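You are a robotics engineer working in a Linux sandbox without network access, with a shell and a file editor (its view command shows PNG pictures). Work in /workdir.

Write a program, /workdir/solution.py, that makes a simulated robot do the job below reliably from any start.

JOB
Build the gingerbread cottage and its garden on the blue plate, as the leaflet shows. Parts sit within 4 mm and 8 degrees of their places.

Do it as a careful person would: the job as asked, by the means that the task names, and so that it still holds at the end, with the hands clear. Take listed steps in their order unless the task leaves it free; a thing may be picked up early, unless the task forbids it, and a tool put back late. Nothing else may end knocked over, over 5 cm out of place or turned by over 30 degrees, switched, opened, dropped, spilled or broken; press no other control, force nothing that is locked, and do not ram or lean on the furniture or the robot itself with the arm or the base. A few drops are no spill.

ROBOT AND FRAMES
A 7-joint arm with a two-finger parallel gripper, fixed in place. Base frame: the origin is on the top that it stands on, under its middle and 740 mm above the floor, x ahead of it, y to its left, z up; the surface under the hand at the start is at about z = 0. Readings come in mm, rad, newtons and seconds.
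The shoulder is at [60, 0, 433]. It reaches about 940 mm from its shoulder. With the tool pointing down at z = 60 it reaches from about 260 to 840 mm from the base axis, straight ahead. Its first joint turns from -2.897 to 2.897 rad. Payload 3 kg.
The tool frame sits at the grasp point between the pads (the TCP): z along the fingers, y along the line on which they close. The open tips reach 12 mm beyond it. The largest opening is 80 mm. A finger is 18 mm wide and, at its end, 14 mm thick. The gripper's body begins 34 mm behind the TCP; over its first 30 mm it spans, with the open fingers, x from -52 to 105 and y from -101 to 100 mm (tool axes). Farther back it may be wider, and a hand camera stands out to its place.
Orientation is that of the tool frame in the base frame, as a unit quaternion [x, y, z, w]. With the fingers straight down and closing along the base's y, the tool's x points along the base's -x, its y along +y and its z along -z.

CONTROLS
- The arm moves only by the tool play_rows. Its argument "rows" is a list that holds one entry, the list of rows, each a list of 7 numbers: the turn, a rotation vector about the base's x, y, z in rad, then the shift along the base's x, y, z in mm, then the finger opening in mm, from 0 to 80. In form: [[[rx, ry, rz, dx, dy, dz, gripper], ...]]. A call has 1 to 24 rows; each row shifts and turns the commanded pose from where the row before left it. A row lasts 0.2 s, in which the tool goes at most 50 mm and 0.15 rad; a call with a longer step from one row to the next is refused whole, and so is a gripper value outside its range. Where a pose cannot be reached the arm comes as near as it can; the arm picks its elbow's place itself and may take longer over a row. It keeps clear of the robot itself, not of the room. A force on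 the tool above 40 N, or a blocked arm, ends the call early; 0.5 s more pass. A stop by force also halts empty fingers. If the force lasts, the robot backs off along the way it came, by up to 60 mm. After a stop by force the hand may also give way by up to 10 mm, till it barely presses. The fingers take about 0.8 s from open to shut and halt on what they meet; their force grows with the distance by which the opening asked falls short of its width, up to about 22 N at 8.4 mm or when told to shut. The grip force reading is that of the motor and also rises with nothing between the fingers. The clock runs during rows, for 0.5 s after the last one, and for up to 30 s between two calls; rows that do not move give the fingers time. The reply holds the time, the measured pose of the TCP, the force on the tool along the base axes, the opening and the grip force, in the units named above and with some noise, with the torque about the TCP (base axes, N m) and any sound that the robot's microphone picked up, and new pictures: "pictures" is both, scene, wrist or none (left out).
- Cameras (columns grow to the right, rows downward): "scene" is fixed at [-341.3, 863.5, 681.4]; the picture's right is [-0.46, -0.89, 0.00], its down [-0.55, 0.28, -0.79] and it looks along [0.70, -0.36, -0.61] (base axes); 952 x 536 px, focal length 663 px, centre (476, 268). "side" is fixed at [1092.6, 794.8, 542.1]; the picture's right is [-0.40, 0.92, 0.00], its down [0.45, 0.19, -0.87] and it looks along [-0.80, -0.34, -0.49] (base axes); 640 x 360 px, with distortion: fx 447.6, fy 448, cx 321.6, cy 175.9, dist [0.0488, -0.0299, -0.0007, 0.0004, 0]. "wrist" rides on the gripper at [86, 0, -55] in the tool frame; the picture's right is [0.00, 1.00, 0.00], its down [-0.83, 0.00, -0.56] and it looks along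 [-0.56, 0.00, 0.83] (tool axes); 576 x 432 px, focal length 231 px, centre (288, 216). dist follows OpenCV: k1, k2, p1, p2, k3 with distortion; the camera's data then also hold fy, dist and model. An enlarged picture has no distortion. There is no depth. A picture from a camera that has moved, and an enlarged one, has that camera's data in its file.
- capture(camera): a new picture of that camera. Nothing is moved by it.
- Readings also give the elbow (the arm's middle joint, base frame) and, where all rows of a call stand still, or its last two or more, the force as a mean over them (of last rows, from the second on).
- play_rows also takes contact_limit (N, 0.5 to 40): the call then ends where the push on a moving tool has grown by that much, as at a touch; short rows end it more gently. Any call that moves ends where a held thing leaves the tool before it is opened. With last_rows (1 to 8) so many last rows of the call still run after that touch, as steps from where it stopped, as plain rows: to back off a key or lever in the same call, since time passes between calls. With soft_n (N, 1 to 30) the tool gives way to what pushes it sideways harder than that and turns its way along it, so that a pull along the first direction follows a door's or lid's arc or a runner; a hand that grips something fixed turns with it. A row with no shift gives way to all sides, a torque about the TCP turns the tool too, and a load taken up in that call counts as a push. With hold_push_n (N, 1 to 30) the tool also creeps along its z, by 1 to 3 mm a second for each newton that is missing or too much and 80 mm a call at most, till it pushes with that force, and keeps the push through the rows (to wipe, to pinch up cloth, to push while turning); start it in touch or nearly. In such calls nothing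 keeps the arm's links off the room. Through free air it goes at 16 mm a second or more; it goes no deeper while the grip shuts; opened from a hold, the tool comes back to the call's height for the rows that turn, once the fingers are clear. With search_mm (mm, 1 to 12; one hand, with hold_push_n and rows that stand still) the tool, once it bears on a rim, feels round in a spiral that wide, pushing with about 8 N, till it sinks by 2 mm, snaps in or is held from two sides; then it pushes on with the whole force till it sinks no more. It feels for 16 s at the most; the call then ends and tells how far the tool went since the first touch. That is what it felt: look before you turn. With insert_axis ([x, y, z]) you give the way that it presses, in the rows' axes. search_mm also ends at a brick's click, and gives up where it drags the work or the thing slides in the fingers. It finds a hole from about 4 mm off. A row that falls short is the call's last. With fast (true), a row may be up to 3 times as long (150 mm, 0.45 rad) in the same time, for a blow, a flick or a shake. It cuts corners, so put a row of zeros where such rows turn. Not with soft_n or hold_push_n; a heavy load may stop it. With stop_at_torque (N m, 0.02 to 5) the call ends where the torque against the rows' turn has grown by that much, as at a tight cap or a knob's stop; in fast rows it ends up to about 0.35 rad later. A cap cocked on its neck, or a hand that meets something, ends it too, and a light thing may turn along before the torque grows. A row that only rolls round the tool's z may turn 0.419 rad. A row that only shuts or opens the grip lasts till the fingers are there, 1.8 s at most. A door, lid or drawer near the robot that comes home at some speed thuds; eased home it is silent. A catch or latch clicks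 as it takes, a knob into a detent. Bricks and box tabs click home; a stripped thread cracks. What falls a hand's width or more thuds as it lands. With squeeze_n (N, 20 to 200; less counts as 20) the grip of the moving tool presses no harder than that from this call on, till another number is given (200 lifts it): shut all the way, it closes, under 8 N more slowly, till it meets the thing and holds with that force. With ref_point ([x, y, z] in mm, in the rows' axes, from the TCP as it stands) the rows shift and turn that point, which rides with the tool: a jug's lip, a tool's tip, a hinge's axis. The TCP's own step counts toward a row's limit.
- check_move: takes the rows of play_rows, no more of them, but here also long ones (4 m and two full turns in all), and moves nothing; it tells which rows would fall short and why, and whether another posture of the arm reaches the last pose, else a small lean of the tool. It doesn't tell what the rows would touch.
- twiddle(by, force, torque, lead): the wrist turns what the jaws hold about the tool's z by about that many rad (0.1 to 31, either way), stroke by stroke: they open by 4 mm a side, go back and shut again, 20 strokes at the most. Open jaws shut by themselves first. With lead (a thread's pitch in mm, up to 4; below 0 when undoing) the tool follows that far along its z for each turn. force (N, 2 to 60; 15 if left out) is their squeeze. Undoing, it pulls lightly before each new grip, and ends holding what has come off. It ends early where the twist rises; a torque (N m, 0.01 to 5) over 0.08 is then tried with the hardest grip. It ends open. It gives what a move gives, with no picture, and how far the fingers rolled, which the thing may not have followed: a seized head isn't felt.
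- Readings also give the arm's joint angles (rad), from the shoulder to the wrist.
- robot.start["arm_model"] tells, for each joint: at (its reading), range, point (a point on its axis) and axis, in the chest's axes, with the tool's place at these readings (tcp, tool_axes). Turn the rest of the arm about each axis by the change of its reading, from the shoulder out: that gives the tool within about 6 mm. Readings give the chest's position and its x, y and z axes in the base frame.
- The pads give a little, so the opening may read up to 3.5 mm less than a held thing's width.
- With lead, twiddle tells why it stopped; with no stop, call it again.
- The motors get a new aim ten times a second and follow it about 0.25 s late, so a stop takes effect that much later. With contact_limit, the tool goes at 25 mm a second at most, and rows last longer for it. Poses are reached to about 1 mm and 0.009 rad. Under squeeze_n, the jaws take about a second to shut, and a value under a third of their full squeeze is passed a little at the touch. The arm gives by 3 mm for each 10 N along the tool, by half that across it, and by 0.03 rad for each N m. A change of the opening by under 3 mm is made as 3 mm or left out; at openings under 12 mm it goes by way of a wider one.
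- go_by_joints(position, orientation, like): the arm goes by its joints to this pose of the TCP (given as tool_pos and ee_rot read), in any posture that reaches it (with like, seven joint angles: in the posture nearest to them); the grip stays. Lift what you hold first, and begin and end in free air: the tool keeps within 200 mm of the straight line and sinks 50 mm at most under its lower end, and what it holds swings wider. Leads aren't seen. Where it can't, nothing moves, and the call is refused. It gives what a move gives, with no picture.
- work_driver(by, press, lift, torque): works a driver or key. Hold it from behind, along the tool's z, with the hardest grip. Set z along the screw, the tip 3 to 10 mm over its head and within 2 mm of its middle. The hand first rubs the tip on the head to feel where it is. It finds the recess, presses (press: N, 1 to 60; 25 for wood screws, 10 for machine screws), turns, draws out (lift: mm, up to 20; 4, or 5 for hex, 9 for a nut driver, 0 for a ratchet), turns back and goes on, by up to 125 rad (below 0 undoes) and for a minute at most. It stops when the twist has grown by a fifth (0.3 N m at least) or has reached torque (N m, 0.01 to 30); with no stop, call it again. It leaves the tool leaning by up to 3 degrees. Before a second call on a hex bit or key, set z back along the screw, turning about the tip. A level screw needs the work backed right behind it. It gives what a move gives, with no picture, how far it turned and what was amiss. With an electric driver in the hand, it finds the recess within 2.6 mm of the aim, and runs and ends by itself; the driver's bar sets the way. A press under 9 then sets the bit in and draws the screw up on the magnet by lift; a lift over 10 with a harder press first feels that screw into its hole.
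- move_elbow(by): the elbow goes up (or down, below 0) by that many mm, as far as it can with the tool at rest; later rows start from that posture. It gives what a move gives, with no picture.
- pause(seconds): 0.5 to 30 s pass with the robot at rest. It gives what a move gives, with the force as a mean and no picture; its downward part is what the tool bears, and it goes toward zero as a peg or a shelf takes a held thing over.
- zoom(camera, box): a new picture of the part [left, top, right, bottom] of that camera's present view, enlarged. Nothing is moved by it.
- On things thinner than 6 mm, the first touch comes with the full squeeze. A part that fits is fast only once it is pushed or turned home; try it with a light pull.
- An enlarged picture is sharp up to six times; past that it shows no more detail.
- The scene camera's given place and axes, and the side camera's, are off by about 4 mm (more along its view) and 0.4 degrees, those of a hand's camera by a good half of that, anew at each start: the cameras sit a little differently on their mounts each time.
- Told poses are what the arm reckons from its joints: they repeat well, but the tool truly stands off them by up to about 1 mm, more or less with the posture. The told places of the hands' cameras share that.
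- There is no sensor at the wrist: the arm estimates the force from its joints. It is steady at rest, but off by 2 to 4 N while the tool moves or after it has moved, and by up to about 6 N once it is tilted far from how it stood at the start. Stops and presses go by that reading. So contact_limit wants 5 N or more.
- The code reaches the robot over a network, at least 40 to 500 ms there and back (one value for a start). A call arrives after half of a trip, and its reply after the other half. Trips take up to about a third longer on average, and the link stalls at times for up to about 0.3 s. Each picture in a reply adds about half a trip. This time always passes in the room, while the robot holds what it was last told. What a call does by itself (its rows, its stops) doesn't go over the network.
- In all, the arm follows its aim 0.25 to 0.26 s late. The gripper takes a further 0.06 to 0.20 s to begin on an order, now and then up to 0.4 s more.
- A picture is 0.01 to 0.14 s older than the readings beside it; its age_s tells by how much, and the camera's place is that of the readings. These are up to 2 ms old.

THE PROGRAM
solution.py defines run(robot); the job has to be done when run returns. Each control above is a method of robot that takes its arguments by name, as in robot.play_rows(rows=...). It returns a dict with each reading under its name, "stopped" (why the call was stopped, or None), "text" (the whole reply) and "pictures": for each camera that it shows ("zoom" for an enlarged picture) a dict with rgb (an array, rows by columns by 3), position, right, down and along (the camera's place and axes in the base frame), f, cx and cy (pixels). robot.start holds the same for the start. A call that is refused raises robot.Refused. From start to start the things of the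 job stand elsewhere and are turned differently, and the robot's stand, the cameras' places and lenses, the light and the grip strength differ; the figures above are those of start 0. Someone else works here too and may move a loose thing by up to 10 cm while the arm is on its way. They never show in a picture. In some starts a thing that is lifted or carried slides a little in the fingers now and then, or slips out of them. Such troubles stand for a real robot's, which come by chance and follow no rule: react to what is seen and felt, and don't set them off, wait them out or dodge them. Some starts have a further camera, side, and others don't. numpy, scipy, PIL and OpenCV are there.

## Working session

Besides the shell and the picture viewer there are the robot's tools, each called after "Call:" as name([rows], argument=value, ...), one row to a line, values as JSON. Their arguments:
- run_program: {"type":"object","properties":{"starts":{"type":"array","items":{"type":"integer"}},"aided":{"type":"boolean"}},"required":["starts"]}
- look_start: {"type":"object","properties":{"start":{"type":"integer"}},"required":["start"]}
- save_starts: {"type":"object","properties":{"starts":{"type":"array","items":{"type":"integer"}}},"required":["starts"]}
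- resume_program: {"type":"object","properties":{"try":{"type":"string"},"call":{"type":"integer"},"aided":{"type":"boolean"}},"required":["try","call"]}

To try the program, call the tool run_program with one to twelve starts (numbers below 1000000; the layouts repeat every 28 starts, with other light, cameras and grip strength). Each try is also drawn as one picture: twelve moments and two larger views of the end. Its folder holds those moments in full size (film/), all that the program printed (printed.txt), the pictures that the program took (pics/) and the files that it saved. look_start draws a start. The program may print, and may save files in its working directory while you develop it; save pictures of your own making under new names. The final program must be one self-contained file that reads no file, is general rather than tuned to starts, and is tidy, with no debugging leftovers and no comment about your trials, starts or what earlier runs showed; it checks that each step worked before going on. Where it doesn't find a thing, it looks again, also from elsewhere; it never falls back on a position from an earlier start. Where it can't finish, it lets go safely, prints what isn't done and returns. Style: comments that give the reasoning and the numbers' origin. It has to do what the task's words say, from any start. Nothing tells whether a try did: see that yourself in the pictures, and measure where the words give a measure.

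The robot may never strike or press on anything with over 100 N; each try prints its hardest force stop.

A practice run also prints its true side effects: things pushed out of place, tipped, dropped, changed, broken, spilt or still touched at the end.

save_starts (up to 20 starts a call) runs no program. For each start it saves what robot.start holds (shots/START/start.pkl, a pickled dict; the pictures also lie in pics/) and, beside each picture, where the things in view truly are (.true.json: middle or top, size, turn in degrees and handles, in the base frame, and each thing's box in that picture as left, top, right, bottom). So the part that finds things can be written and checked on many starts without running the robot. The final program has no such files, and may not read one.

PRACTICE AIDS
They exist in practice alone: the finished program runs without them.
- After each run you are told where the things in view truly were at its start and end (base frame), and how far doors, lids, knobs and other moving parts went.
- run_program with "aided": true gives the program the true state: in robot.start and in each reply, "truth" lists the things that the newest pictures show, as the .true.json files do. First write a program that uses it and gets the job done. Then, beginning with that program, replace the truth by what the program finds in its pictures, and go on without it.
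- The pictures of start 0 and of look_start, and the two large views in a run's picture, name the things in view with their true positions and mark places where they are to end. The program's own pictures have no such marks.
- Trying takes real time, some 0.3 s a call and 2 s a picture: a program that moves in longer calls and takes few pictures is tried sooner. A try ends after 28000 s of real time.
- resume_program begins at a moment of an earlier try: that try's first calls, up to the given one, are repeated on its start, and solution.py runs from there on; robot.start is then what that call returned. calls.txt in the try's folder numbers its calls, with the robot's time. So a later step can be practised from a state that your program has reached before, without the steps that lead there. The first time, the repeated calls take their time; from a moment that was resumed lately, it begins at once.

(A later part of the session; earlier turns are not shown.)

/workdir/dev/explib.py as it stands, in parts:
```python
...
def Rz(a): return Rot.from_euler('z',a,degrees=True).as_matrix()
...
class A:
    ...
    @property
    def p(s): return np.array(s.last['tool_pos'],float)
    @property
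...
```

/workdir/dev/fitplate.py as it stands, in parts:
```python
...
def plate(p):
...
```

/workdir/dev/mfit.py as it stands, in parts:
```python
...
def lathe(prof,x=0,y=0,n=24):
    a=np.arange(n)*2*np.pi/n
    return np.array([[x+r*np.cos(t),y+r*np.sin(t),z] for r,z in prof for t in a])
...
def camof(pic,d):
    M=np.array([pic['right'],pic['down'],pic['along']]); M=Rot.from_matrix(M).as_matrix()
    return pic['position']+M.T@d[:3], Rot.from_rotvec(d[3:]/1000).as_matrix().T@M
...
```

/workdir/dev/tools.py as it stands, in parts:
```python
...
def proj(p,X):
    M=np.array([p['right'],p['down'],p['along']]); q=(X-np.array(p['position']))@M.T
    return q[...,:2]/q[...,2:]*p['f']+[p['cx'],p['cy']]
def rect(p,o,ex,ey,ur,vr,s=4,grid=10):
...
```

View /workdir/dev/a.jpg

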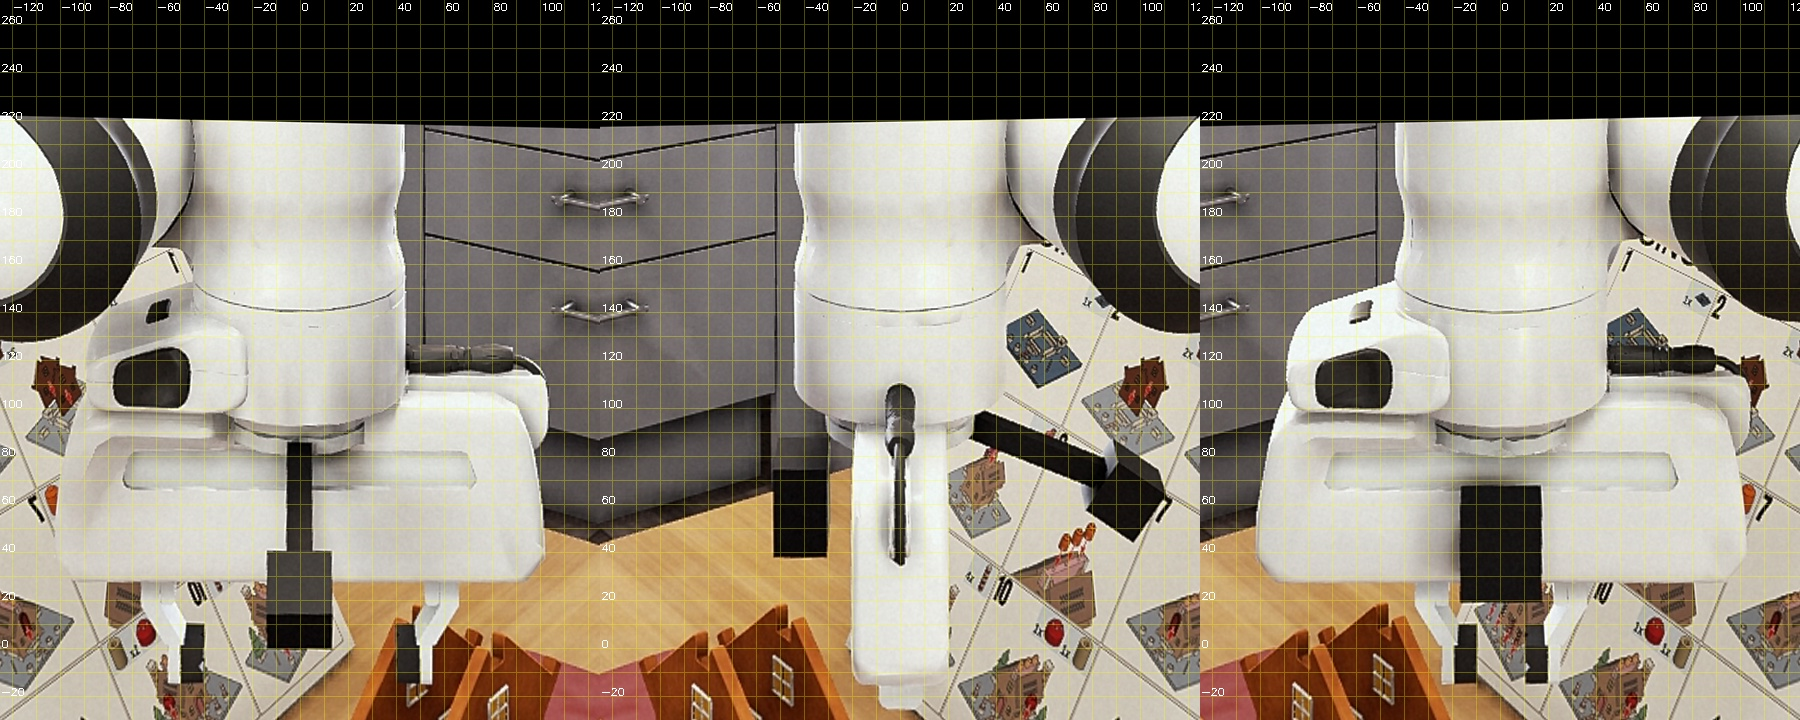

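View /workdir/dev/b.jpg

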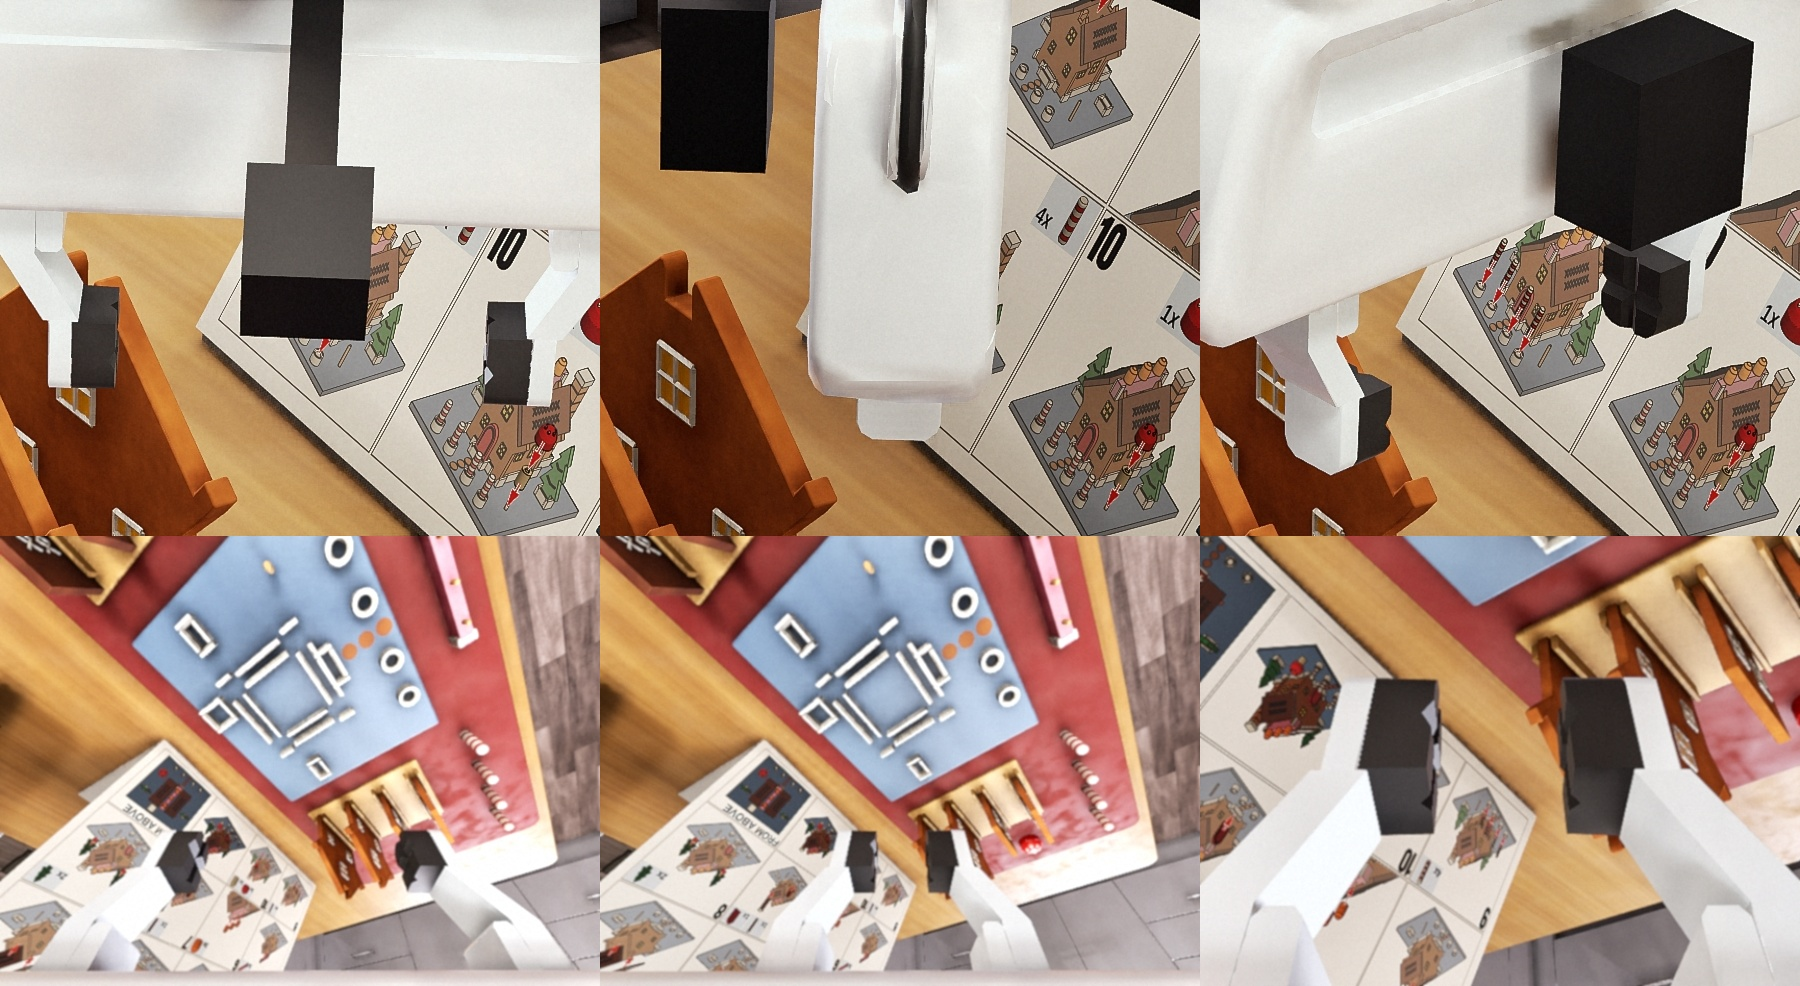

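```bash
cd /workdir/dev; cat > f6.py <<'E'
from f3 import *
L=pickle.load(open('l7.pkl','rb')); S=pickle.load(open('sc14.pkl','rb'))
# express start-14 scene pictures in start-18 frame
R=Rz(180)@Rz(180.45).T
for q in S:
    q['position']=R@(q['position']-[318,456,0])+[300,465,0]
    for k in('right','down','along'): q[k]=R@q[k]
def place(f):
    def g(p):
        so,ma=f(p); R=Rz(180); o=R@[p['x'],p['y'],0]+[300,465,p.get('z0',8)]
        return [s@R.T+o for s in so],[(m@R.T+o,R@n) for m,n in ma]
    return g
def gum(p): return [lathe([(p['r0'],0),(p['r0']+.01,p['h1']),(p['r2'],p['h2']),(p['r3'],18)],n=20)],[]
def stem(p): return [lathe([(p['r'],0),(p['r'],p['h'])])],[(lathe([(p['ri'],p['h']-1)]),(0,0,1))]
def cap(p): return [lathe([(p['r0'],0),(p['r0']+.01,p['h1']),(p['r2'],p['h2']),(p['r3'],p['h'])],n=28)],[]
def ridge(p): return [box(-p['a'],p['a'],-p['w'],p['w'],p['b'],p['h'])]+[box(*sorted([s*p['a'],s*p['e']]),-p['cw'],p['cw'],0,p['ch']) for s in(-1,1)]+[lathe([(p['pr'],p['h']),(p['pr'],p['ph']-1),(p['pr']-1,p['ph'])],k*p['px'],0,12) for k in(-1,0,1)],[]
def chim(p): return [box(-p['w'],p['w'],-p['w'],p['w'],0,p['h']),box(-p['c'],p['c'],-p['c'],p['c'],p['h'],p['t'])],[]
ims=[]
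for tag,f,par,sc in[('gum',gum,dict(x=225,y=-135,r0=9,h1=8,r2=8,h2=14,r3=4),[25,23]),('stem',stem,dict(x=370,y=-25,r=10,h=21,ri=3.7),[24,21]),('cap',cap,dict(x=-360,y=-20,r0=18,h1=10,r2=15,h2=16,r3=7,h=20),[19]),('ridge',ridge,dict(x=0,y=-160,a=50,e=58,w=6.5,b=2,h=20,cw=9,ch=20,pr=2.5,ph=29,px=35),[16]),('chim',chim,dict(x=360,y=85,w=10,h=120,c=12,t=126),[22])]:
    P=[l['pic'] for l in L if l['tag']==tag]+[S[i] for i in sc]; n=len(P)
    cam=lambda x,i:camof(P[i],np.r_[x[3*i:3*i+3],0,0,0])
    p,x,_=fit(place(f),par,['x','y'],P,cam,np.zeros(3*n),[.5]*3*n,[12]*8+[6]*8+[3]*4,onlysil=True,verbose=False,step=1,psig=5)
    p,x,im=fit(place(f),p,list(par),P,cam,x,[.7]*3*n,[3]*6+[2]*6+[1]*6,verbose=False,step=1,draw=[0,1],psig=1)
    print(tag,{k:round(float(v),1) for k,v in p.items()},np.abs(x).max().round(1)); ims.append(np.vstack([i[36:396,108:468] for i in im]))
cv2.imwrite('a.jpg',np.hstack(ims))
E
python3 f6.py
```

```text
gum {'x': 226.1, 'y': -134.7, 'r0': 9.2, 'h1': 10.1, 'r2': 8.2, 'h2': 15.3, 'r3': 6.0} 1.4
stem {'x': 361.1, 'y': -24.8, 'r': 10.2, 'h': 22.2, 'ri': 3.7} 1.3
cap {'x': -359.6, 'y': -24.6, 'r0': 18.2, 'h1': 11.2, 'r2': 12.7, 'h2': 19.2, 'r3': 7.0, 'h': 20.0} 1.4
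ridge {'x': 0.9, 'y': -159.3, 'a': 50.3, 'e': 57.7, 'w': 6.0, 'b': 2.0, 'h': 20.5, 'cw': 8.9, 'ch': 20.1, 'pr': 2.3, 'ph': 29.8, 'px': 36.1} 1.7
chim {'x': 360.8, 'y': 84.7, 'w': 9.5, 'h': 121.0, 'c': 12.2, 't': 125.6} 1.1
```

View /workdir/dev/a.jpg

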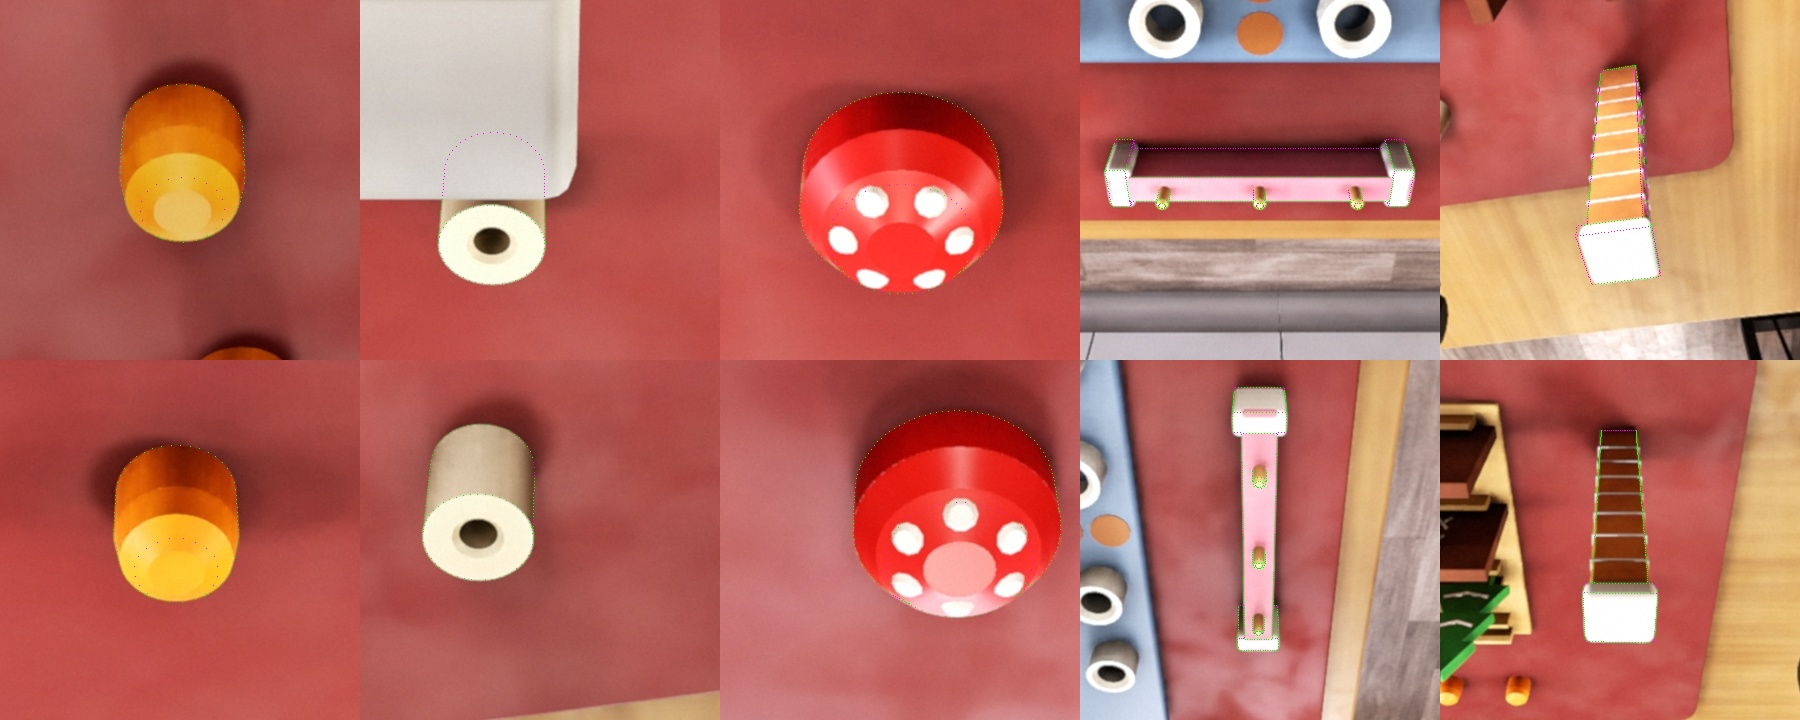

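```bash
cd /workdir/dev; cat > f7.py <<'E'
from tools import *
for run in('006','007'):
    L=pickle.load(open(f'../runs/{run}_start18/log.pkl','rb')); last=None
    for l in L:
        if l['cam']!='wrist' or (last is not None and np.abs(l['p']-last).max()<.5 and l['q']==lq): continue
        last=l['p']; lq=l['q']; p=l['pic']; y=np.array(p['right']); a=np.array(p['along']); d=np.array(p['down'])
        x=-0.5620*a-0.8271*d; z=0.8271*a-0.5620*d
        print(l['p'],(p['position']-l['p']-85.7*x+55.4*z).round(1),l['q'])
# finger outline: average of the start pictures
acc=np.mean([pickle.load(open(f'../shots/{s}/start.pkl','rb'))['pictures']['wrist']['rgb'].astype(float) for s in range(28)],0)
L=pickle.load(open('l7.pkl','rb')); l=L[11]; print(l['width'])
F=[l for l in L if l['tag']=='fing']
a=rect(l['pic'],l['p']+9*l['R'][:,0],l['R'][:,1],[0,0,1],(-45,45),(-25,45),10,5)
l=F[1]; b=rect(l['pic'],l['p']+9*l['R'][:,0],l['R'][:,1],[0,0,1],(-45,45),(-25,45),10,5)
cv2.imwrite('a.jpg',np.hstack([a,b]))
E
python3 f7.py
```

```text
[255.9 465.  219. ] [-0.7 -0.8 -0.1] [0.853, 0.255, 0.304, 2.382, -0.154, 0.52, 1.281]
[356.4 464.6 159.1] [-0.6 -0.7  0.1] [0.775, 0.496, 0.209, 2.197, -0.22, 0.468, 1.157]
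[269.  496.4 219.8] [-0.8 -0.7 -0.4] [1.042, 0.318, 0.126, 2.265, -0.077, 0.56, 2.011]
[340.2 424.6 158.9] [-1.1 -0.7  0.2] [0.904, 0.405, 0.073, 2.353, -0.08, 0.382, 1.827]
[301.  420.2 218.8] [-1.1 -0.8  0.3] [0.44, 0.243, 0.579, 2.447, -0.281, 0.508, -0.323]
[301.  520.  158.5] [-1.1 -0.8  0.3] [0.67, 0.588, 0.443, 2.098, -0.476, 0.555, -0.11]
[343.8 455.8 218.8] [-0.9 -0.5  0.5] [0.175, 0.464, 0.815, 2.244, -0.572, 0.642, -1.559]
[245.2 473.5 158.6] [-0.7 -0.9 -0.1] [0.426, 0.548, 0.691, 2.307, -0.747, 0.51, -1.246]
[535.8 413.8 234.9] [-1.1 -0.9  0.1] [0.264, 0.557, 0.483, 1.897, -0.356, 0.77, -0.627]
[506.8 443.5 234.7] [-0.9 -1.  -0.1] [0.583, 0.506, 0.209, 1.913, -0.145, 0.737, 0.876]
[ 36.5 443.  235. ] [-1.1 -1.  -0.3] [1.049, 0.079, 0.56, 2.588, -0.089, 0.487, 1.689]
[ 65.1 414.9 234.6] [-0.8 -1.1  0.3] [0.941, 0.0, 0.618, 2.681, 0.003, 0.463, -0.016]
[300.2 465.  230.2] [-0.7 -0.8  0.1] [0.857, 0.264, 0.229, 2.321, -0.113, 0.564, 1.796]
[300.2 465.  230.2] [-0.8 -0.8  0. ] [0.857, 0.264, 0.229, 2.321, -0.112, 0.564, 1.796]
[300.4 464.5 229.8] [-0.9 -0.6 -0.2] [0.614, 0.29, 0.463, 2.316, -0.234, 0.578, 0.312]
[299.9 465.1 229.6] [-1.1 -1.   0.3] [0.356, 0.349, 0.717, 2.304, -0.412, 0.609, -1.131]
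[300.4 465.4 230.1] [-1.  -0.9  0.1] [0.237, 0.393, 0.831, 2.297, -0.494, 0.634, -1.864]
[300.5 567.2 145.3] [-1.  -0.6  0.2] [0.756, 0.705, 0.414, 1.923, -0.475, 0.609, -0.096]
[242.4 624.3 145.2] [-0.5 -0.8  0. ] [1.173, 0.728, 0.12, 1.791, -0.141, 0.634, 1.375]
[357.1 613.2 145. ] [-1.  -0.8  0.4] [0.592, 0.941, 0.623, 1.606, -0.695, 0.831, -1.461]
[116.  590.7 121. ] [-1.2 -0.7  0.6] [0.831, 0.812, 0.632, 1.962, -0.799, 0.641, -0.977]
[ 74.9 556.3 121.8] [-0.8 -0.6 -0.2] [1.1, 0.642, 0.396, 2.133, -0.546, 0.461, 0.349]
[-69.3 395.9 174.6] [-1.  -0.8  0. ] [1.176, 0.251, 0.614, 2.646, -0.476, 0.319, 0.656]
[ 12.3 464.5 174.9] [-1.  -0.8  0. ] [0.775, 0.438, 0.796, 2.454, -0.724, 0.48, -0.782]
[-26.  372.2 184.7] [-0.9 -0.8  0.4] [0.855, 0.157, 0.848, 2.761, -0.414, 0.302, -0.876]
[-59.2 344.3 184.7] [-0.9 -0.7  0.3] [1.138, 0.084, 0.71, 2.827, -0.227, 0.258, 0.492]
[660.8 413.2 155.4] [-1.  -0.3  0.3] [0.778, 0.935, -0.23, 1.384, 0.246, 0.848, -1.098]
[595.  478.9 155.1] [-1.1 -0.4  0.1] [1.122, 0.969, -0.506, 1.435, 0.548, 0.878, 0.449]
[484.5 599.4 163.2] [-0.8 -0.8  0. ] [1.297, 0.991, -0.466, 1.346, 0.494, 0.918, 0.71]
[550.6 533.3 163.2] [-1.  -0.7  0.2] [1.005, 0.906, -0.229, 1.415, 0.239, 0.848, -0.871]
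19.9
```

View /workdir/dev/a.jpg

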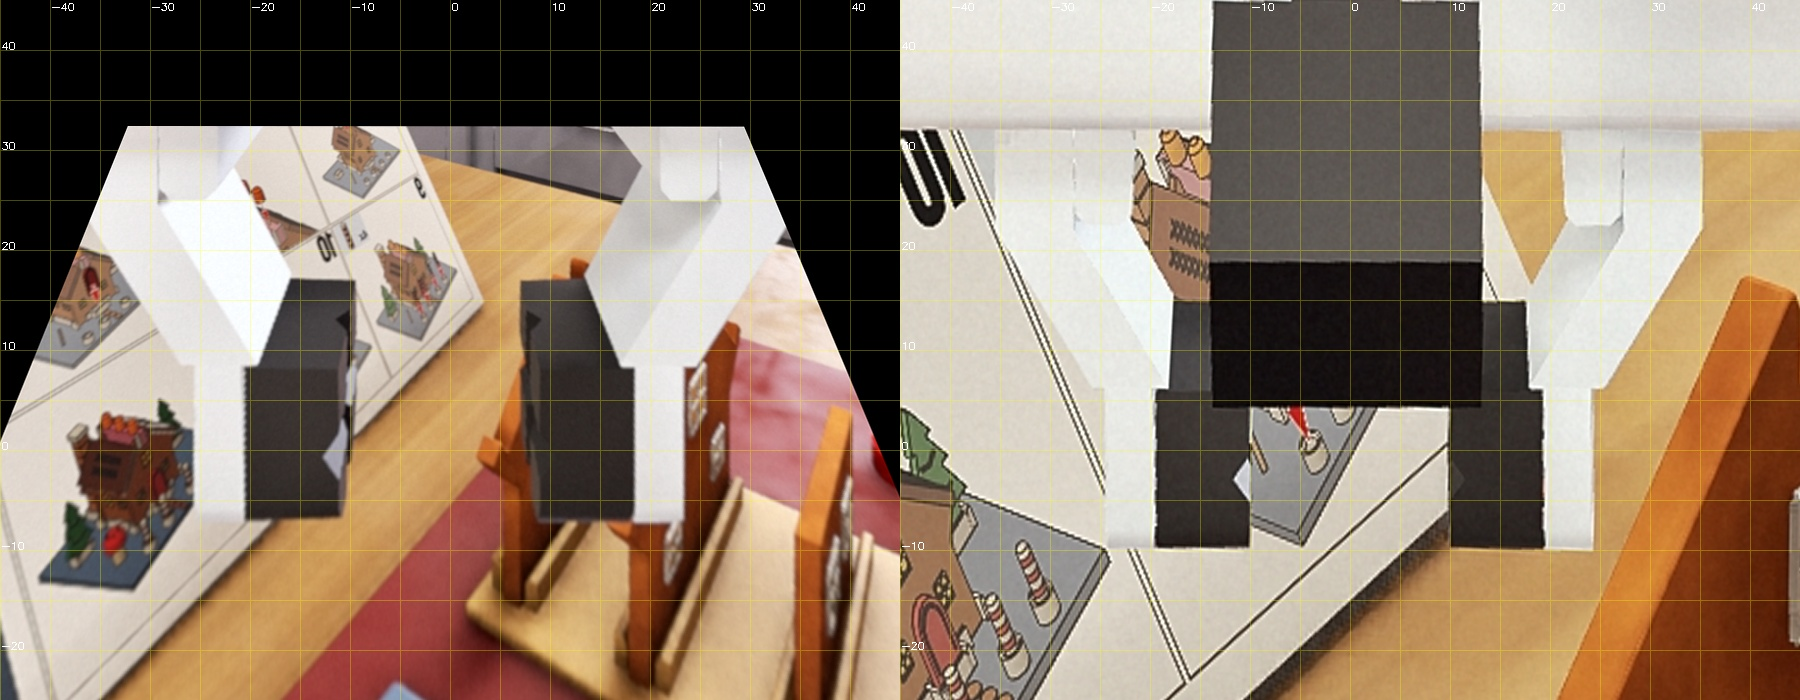

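```bash
mkdir -p /workdir/src; cd /workdir/src; cat > p1_shapes.py <<'E'
"""Build the gingerbread cottage and its garden on the blue plate.

The kit's parts are known as solid models. They are found by colour, measured by fitting the
models' edges to pictures, and carried in the leaflet's order. Each part is measured again
before the grasp, in the fingers, and in its place. Units are mm, degrees, N and s.
"""
import itertools

import cv2
import numpy as np
from numpy.linalg import inv, norm
from scipy.spatial import ConvexHull
from scipy.spatial.transform import Rotation


# ---------------------------------------------------------------------------------------------
# Poses are 4 x 4 matrices.

def frame(rotation=np.eye(3), place=(0, 0, 0)):
    pose = np.eye(4)
    pose[:3, :3], pose[:3, 3] = rotation, place
    return pose


def shift(x, y, z):
    return frame(place=(x, y, z))


def turn(axis, degrees):
    return frame(Rotation.from_euler(axis, degrees, degrees=True).as_matrix())


def apply(pose, points):
    return np.asarray(points, float) @ pose[:3, :3].T + pose[:3, 3]


def twist(pose):
    """A pose as six numbers: the shift, then the rotation vector in degrees."""
    return np.r_[pose[:3, 3], Rotation.from_matrix(pose[:3, :3]).as_rotvec(degrees=True)]


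def untwist(six):
    return frame(Rotation.from_rotvec(six[3:], degrees=True).as_matrix(), six[:3])


def heading(vector):
    return np.degrees(np.arctan2(vector[1], vector[0]))


def wrap(degrees):
    return (degrees + 180) % 360 - 180


def unit(vectors):
    return vectors / np.maximum(norm(vectors, axis=-1, keepdims=True), 1e-9)


# ---------------------------------------------------------------------------------------------
# Shapes are unions of convex solids, each given by its colour and its corner points.

def box(x, y, z):
    return np.array(list(itertools.product(x, y, z)), float)


def slab(outline, y=(-4, 4)):
    """A prism over an outline in x and z. All the biscuits are 8 thick."""
    return np.array([(x, side, z) for x, z in outline for side in y], float)


def lathe(profile, x=0, y=0, sides=20):
    """A round solid about an upright axis, from (radius, height) pairs."""
    angles = np.arange(sides) * 2 * np.pi / sides
    return np.array([(x + r * np.cos(a), y + r * np.sin(a), z)
                     for r, z in profile for a in angles])


def both_sides(outline):
    return [outline, [(-x, z) for x, z in outline]]


class Shape:
    """Holds a model's bounding planes, points along its edges and points on its skin."""

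    def __init__(self, solids, spacing=2.0):
        self.colours = [colour for colour, _ in solids]
        self.solids = [points for _, points in solids]
        self.corners = np.vstack(self.solids)
        self.middle = (self.corners.min(0) + self.corners.max(0)) / 2
        self.radius = norm(self.corners - self.middle, axis=1).max()
        hulls = [ConvexHull(points) for points in self.solids]
        faces = [np.unique(hull.equations.round(4), axis=0) for hull in hulls]
        self.planes = np.vstack(faces)
        self.starts = np.cumsum([0] + [len(f) for f in faces[:-1]])
        edges = self._outside(np.vstack([self._edges(k, hull, spacing)
                                         for k, hull in enumerate(hulls)]))
        self.edge, self.tangent = edges[:, 1:4], edges[:, 4:7]
        self.face_a, self.face_b = edges[:, 7:10], edges[:, 10:13]
        self.edge_colour = np.array(self.colours)[edges[:, 0].astype(int)]
        skin = self._outside(np.vstack([self._skin(k, hull, spacing)
                                        for k, hull in enumerate(hulls)]))
        self.skin, self.normal = skin[:, 1:4], skin[:, 4:7]
        self.skin_colour = np.array(self.colours)[skin[:, 0].astype(int)]

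    @staticmethod
    def _edges(index, hull, spacing):
        rows = []
        normals = hull.equations[:, :3]
        for i, corner in itertools.product(range(len(normals)), range(3)):
            j = hull.neighbors[i, corner]
            if j > i and normals[i] @ normals[j] < 0.9999:
                a, b = hull.points[np.delete(hull.simplices[i], corner)]
                count = max(1, int(norm(b - a) / spacing))
                rows += [[index, *(a + (b - a) * (k + 0.5) / count), *unit(b - a),
                          *normals[i], *normals[j]] for k in range(count)]
        return np.array(rows)

    @staticmethod
    def _skin(index, hull, spacing):
        random = np.random.default_rng(index)
        triangles = hull.points[hull.simplices]
        sides = triangles[:, 1:] - triangles[:, :1]
        area = norm(np.cross(sides[:, 0], sides[:, 1]), axis=1) / 2
        count = int(area.sum() / (2 * spacing ** 2)) + 1
        chosen = random.choice(len(area), count, p=area / area.sum())
        points = (random.dirichlet((1, 1, 1), count)[:, :, None] * triangles[chosen]).sum(1)
        return np.c_[np.full(count, index), points, hull.equations[chosen, :3]]

    def _outside(self, rows):
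        """Drops the points that lie on a seam or inside another solid of this shape."""
        depth = self.distances(rows[:, 1:4])
        depth[np.arange(len(rows)), rows[:, 0].astype(int)] = 1
        return rows[depth.min(1) > 0.05]

    def distances(self, points):
        """From each point to each solid: negative inside, and never too large outside."""
        heights = points @ self.planes[:, :3].T + self.planes[:, 3]
        return np.maximum.reduceat(heights, self.starts, axis=1)

    def hides(self, points, eye, margin=-0.1):
        """Which points are behind this shape, grown by margin, as seen from eye."""
        hidden = np.zeros(len(points), bool)
        rays = unit(eye - points)
        near = norm(np.cross(self.middle - points, rays), axis=1) < self.radius + margin + 1
        if near.any():
            planes = self.planes.astype(np.float32)
            heights = points[near].astype(np.float32) @ planes[:, :3].T + (planes[:, 3] - margin)
            slopes = rays[near].astype(np.float32) @ planes[:, :3].T + 1e-9
            crossing = -heights / slopes
            enter = np.maximum.reduceat(np.where(slopes < 0, crossing, 0), self.starts, axis=1)
            leave = np.minimum.reduceat(np.where(slopes > 0, crossing, 1e9), self.starts, axis=1)
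            before_eye = enter < norm(eye - points[near], axis=1)[:, None]
            hidden[near] = ((leave > enter + 0.2) & (leave > 0.8) & before_eye).any(1)
        return hidden


# ---------------------------------------------------------------------------------------------
# The kit, as measured in enlarged pictures. A part's origin is the middle of its foot. The
# plate's origin is the middle of its top, with x to the right and y to the back in the leaflet.

PLATE_THICKNESS = 8
GABLE_Y = (59, -27)                   # back and front slot
WALL_X, HOUSE_Y = 44, 16
DOOR_AT, CHIMNEY_AT, PEG_AT = (0, -41), (30, 92), (98, -40)
TREES_AT = ((100, 50), (-100, 40))
POSTS_AT = ((-75, -93), (-30, -93), (30, -93), (75, -93))
EAVE = (60.5, 65)                     # x and z of the corner between a gable's slope and its stop
ROOF_LEAN = 50                        # of a laid roof panel, from upright
NOTCH_Z, RIDGE_HEIGHT, RIDGE_PEG_PITCH, STEM_HEIGHT = 96, 20, 36, 22


def plate_solids():
    solids = [("blue", box((-133.8, 133.8), (-112.1, 112.1), (-PLATE_THICKNESS, 0))),
              ("wood", lathe([(3, 0), (3, 30.5), (2, 32)], *PEG_AT, 12))]

    def rails(at, across, half_gap, half_length):
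        """Two rails, 12 high, with a lead-in on the sides that face each other."""
        profile = [(0, 0), (4.8, 0), (4.8, 12), (2, 12), (0, 9)]
        for outline in both_sides([(half_gap + x, z) for x, z in profile]):
            points = slab(outline, (-half_length, half_length))
            solids.append(("white", (points if across == "x" else points[:, [1, 0, 2]]) + (*at, 0)))

    for y in GABLE_Y:
        rails((0, y), "y", 4.8, 31.8)
        rails((0, y), "x", 52.8, 9.5)
    for x in (-WALL_X, WALL_X):
        rails((x, HOUSE_Y), "x", 4.8, 28)
    for at, half_x, half_y in [(DOOR_AT, 15.8, 4.8), (CHIMNEY_AT, 10.8, 10.8),
                               (TREES_AT[0], 11.8, 4.8), (TREES_AT[1], 11.8, 4.8)]:
        rails(at, "y", half_y, half_x)
        rails(at, "x", half_x, half_y + 4.8)
    solids += [("white", lathe([(11.2, 0), (11.2, 12)], *at)) for at in POSTS_AT]
    solids += [("orange", lathe([(8.1, 0), (8.1, 0.3)], 0, y)) for y in (-63, -82, -101)]
    return solids


def window(x, z, half):
    return "window", box((x - half, x + half), (-5, 5), (z - half, z + half))


def gable_solids():
    outlines = [[(-52, 0), (52, 0), (52, 47), (-52, 47)],
                [(-52, 47), (52, 47), (52, 72.2), (23.7, 96), (-23.7, 96), (-52, 72.2)]]
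    for outline in ([(7, 96), (23.7, 96), (9.4, 108), (8.4, 108), (7, 105)],
                    [(52, 47), (66.2, 60.9), EAVE, (52, 72.2)],
                    [EAVE, (66.2, 60.9), (72, 66.6), (66.1, 71.6)]):
        outlines += both_sides(outline)
    return ([("ginger", slab(outline)) for outline in outlines]
            + [window(0, 71.5, 10), window(-29, 33.5, 8), window(29, 33.5, 8)])


def tree_solids():
    tiers = [(11, 0, 11, 18), (24, 18, 10, 41), (18, 41, 6.5, 61), (12, 61, 0.6, 80)]
    return [("green", slab([(-a, low), (a, low), (b, high), (-b, high)]))
            for a, low, b, high in tiers]


def door_solids():
    arch = [(15 * np.cos(a), 36 + 15 * np.sin(a)) for a in np.linspace(0, np.pi, 11)]
    return [("red", slab([(-15, 0), (15, 0)] + arch))]


def ridge_solids():
    return ([("pink", box((-50.3, 50.3), (-6, 6), (0, RIDGE_HEIGHT)))]
            + [("white", box((50.3 * s, 57.8 * s), (-9, 9), (0, RIDGE_HEIGHT))) for s in (-1, 1)]
            + [("wood", lathe([(2.4, RIDGE_HEIGHT), (2.4, 28), (1.5, 29)], k * RIDGE_PEG_PITCH, 0, 8))
               for k in (-1, 0, 1)])


def post_solids():
    bands = [0, 2, 6, 11.5, 15.5, 21, 25, 30.5, 34.5, 40]
    return [(("white", "red")[k % 2], lathe([(6, low), (6, high)], sides=16))
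            for k, (low, high) in enumerate(zip(bands, bands[1:]))]


PLATE = Shape(plate_solids(), 3.0)
SHAPES = {
    "gable": Shape(gable_solids()),
    "wall": Shape([("ginger", box((-38.3, 38.3), (-4, 4), (0, 66))),
                   window(-17, 37, 10), window(17, 37, 10)]),
    "roof panel": Shape([("brown", box((-60, 60), (-4, 4), (0, 58)))]),
    "ridge": Shape(ridge_solids(), 1.5),
    "gumdrop": Shape([("orange", lathe([(9, 0), (9, 9), (8, 15), (4, 18)]))], 1.0),
    "chimney": Shape([("fudge", box((-10, 10), (-10, 10), (0, 120))),
                      ("white", box((-12, 12), (-12, 12), (120, 126)))]),
    "door": Shape(door_solids(), 1.5),
    "tree": Shape(tree_solids(), 1.5),
    "post": Shape(post_solids(), 1.0),
    "stem": Shape([("cream", lathe([(10, 0), (10, STEM_HEIGHT)]))], 1.0),
    "cap": Shape([("red", lathe([(18, 0), (18, 10), (14.5, 17), (6.5, 21)], sides=24))], 1.5),
}

# The hand in the tool frame, measured in side views. A finger is given with its pad's face
# at y = 0. The pads have a V-groove along z and one along x, which cross 3 beyond the TCP.
PAD_OUTLINE = [(-9, -6), (9, -6), (9, 8), (5, 12), (-5, 12), (-9, 8)]
FINGER = Shape([("black", slab(PAD_OUTLINE, (0, 9.5))), ("white", slab(PAD_OUTLINE, (9.5, 14.3))),
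                ("white", np.vstack([box((-9, 9), (8, 15.5), [-6]), box((-9, 9), (17, 26), [-22])])),
                ("white", box((-10.5, 10.5), (12, 26), (-37, -22)))], 1.0)
HAND = Shape([("white", box((-20, 20), (-102, 102), (-115, -35))),            # body
              ("black", box((-53, -30), (-17, 17), (-82, -37))),              # box behind it
              ("black", slab([(79, -66), (97, -43), (108, -62), (91, -86)], (-14, 14))),  # camera
              ("black", slab([(28, -85), (28, -101), (86, -80), (80, -66)], (-6, 6))),    # its arm
              ("white", lathe([(48, -260), (48, -100)], sides=12))], 5.0)     # wrist
E
cd ../dev; cat > layout.py <<'E'
import sys; sys.path.insert(0,'/workdir/src')
from p1_shapes import *
import json,pickle
KIT=[('gable',-235,45,13),('gable',-235,95,13),('wall',-235,-5,13),('wall',-235,-55,13),('roof panel',235,45,13),('roof panel',235,95,13),('ridge',0,-160,8),
 ('gumdrop',170,-135,8),('gumdrop',225,-135,8),('gumdrop',280,-135,8),('chimney',360,85,8),('door',235,-55,13),('tree',201,-5,13),('tree',269,-5,13),
 ('post',-340,-135,8),('post',-290,-135,8),('post',-240,-135,8),('post',-190,-135,8),('stem',360,-25,8),('cap',-360,-25,8)]
def true_plate(things):
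    by=lambda n:[np.array(t['centre'][:2]) for t in things if n in t['name']]
    src=[];dst=[]
    for n,k in[('plate',[(0,0)]),('gable',[(-235,70)]),('wall',[(-235,-30)]),('panel',[(235,70)]),('ridge',[(0,-160)]),('gumdrop',[(225,-135)]),('chimney',[(360,85)]),('door',[(235,-55)]),('tree',[(235,-5)]),('post',[(-340,-135)])]:
        src+=k; dst.append(np.mean(by(n),0))
    src=np.array(src,float);dst=np.array(dst); a=(src-src.mean(0))@[1,1j]; b=(dst-dst.mean(0))@[1,1j]
    yaw=np.degrees(np.angle((b*a.conj()).sum())); T=turn('z',yaw); T[:2,3]=dst.mean(0)-T[:2,:2]@src.mean(0); T[2,3]=16
    return T
def start_truth(s):
    th={}
    for c in('scene','wrist','side'):
        for x in json.load(open(f'/workdir/shots/{s}/pics/000_{c}.true.json'))['things']: th[(x['name'],tuple(x['centre']))]=x
    return true_plate(list(th.values()))
def kit_poses(P): return [(k,P@shift(x,y,z-16)) for k,x,y,z in KIT]
E
cat > col.py <<'E'
from layout import *
from tools import proj
import collections
D=collections.defaultdict(list)
for s in range(28):
    d=pickle.load(open(f'../shots/{s}/start.pkl','rb')); P=start_truth(s); p=d['pictures']['wrist']
    B=[(SHAPES[k],T) for k,T in kit_poses(P)]+[(PLATE,P)]
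    T0=frame(Rotation.from_quat(d['ee_rot']).as_matrix(),d['tool_pos'])
    occ=B+[(FINGER,T0@turn('z',a)@shift(0,40,0)) for a in(0,180)]+[(HAND,T0)]
    extra=[('mat',apply(P,np.c_[np.random.uniform(-390,390,3000),np.random.uniform(-170,110,3000),np.full(3000,-8.)])),('rack',apply(P,np.c_[np.random.choice([-235,235],500)+np.random.uniform(-50,50,500),np.random.uniform(-60,100,500),np.full(500,-3.)])),('table',apply(P,np.c_[np.random.uniform(-50,390,500),np.random.uniform(150,170,500),np.full(500,-8.)]))]
    pts=[(c,apply(T,S.skin[(S.skin_colour==c)])) for S,T in B for c in set(S.colours)]+extra
    for c,X in pts:
        ok=np.ones(len(X),bool)
        for S,T in occ: ok&=~S.hides(apply(inv(T),X),apply(inv(T),p['position']))
        X=X[ok]; uv=proj(p,X); z=(X-p['position'])@p['along']; ok=(uv>2).all(1)&(uv<[574,400]).all(1)&(z>0)&(z<420); uv=uv[ok].astype(int)
        if len(uv)>30: D[c].append((s,p['rgb'][uv[:,1],uv[:,0]]))
im=np.zeros((len(D)*26,28*60+100,3),np.uint8)
for i,(c,L) in enumerate(D.items()):
    cv2.putText(im,c,(2,i*26+18),0,.55,(255,255,255))
    for s in range(28):
        v=[x for t,x in L if t==s]
        if v:
            v=np.vstack(v); v=v[np.argsort(v.astype(int).sum(1))]; im[i*26:i*26+24,100+s*60:100+s*60+58]=v[np.linspace(0.05*len(v),0.95*len(v),58).astype(int)][None]
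cv2.imwrite('a.png',im[...,::-1])
E
time python3 col.py
```

```text
real	0m7.414s
user	0m13.937s
sys	0m0.269s
```

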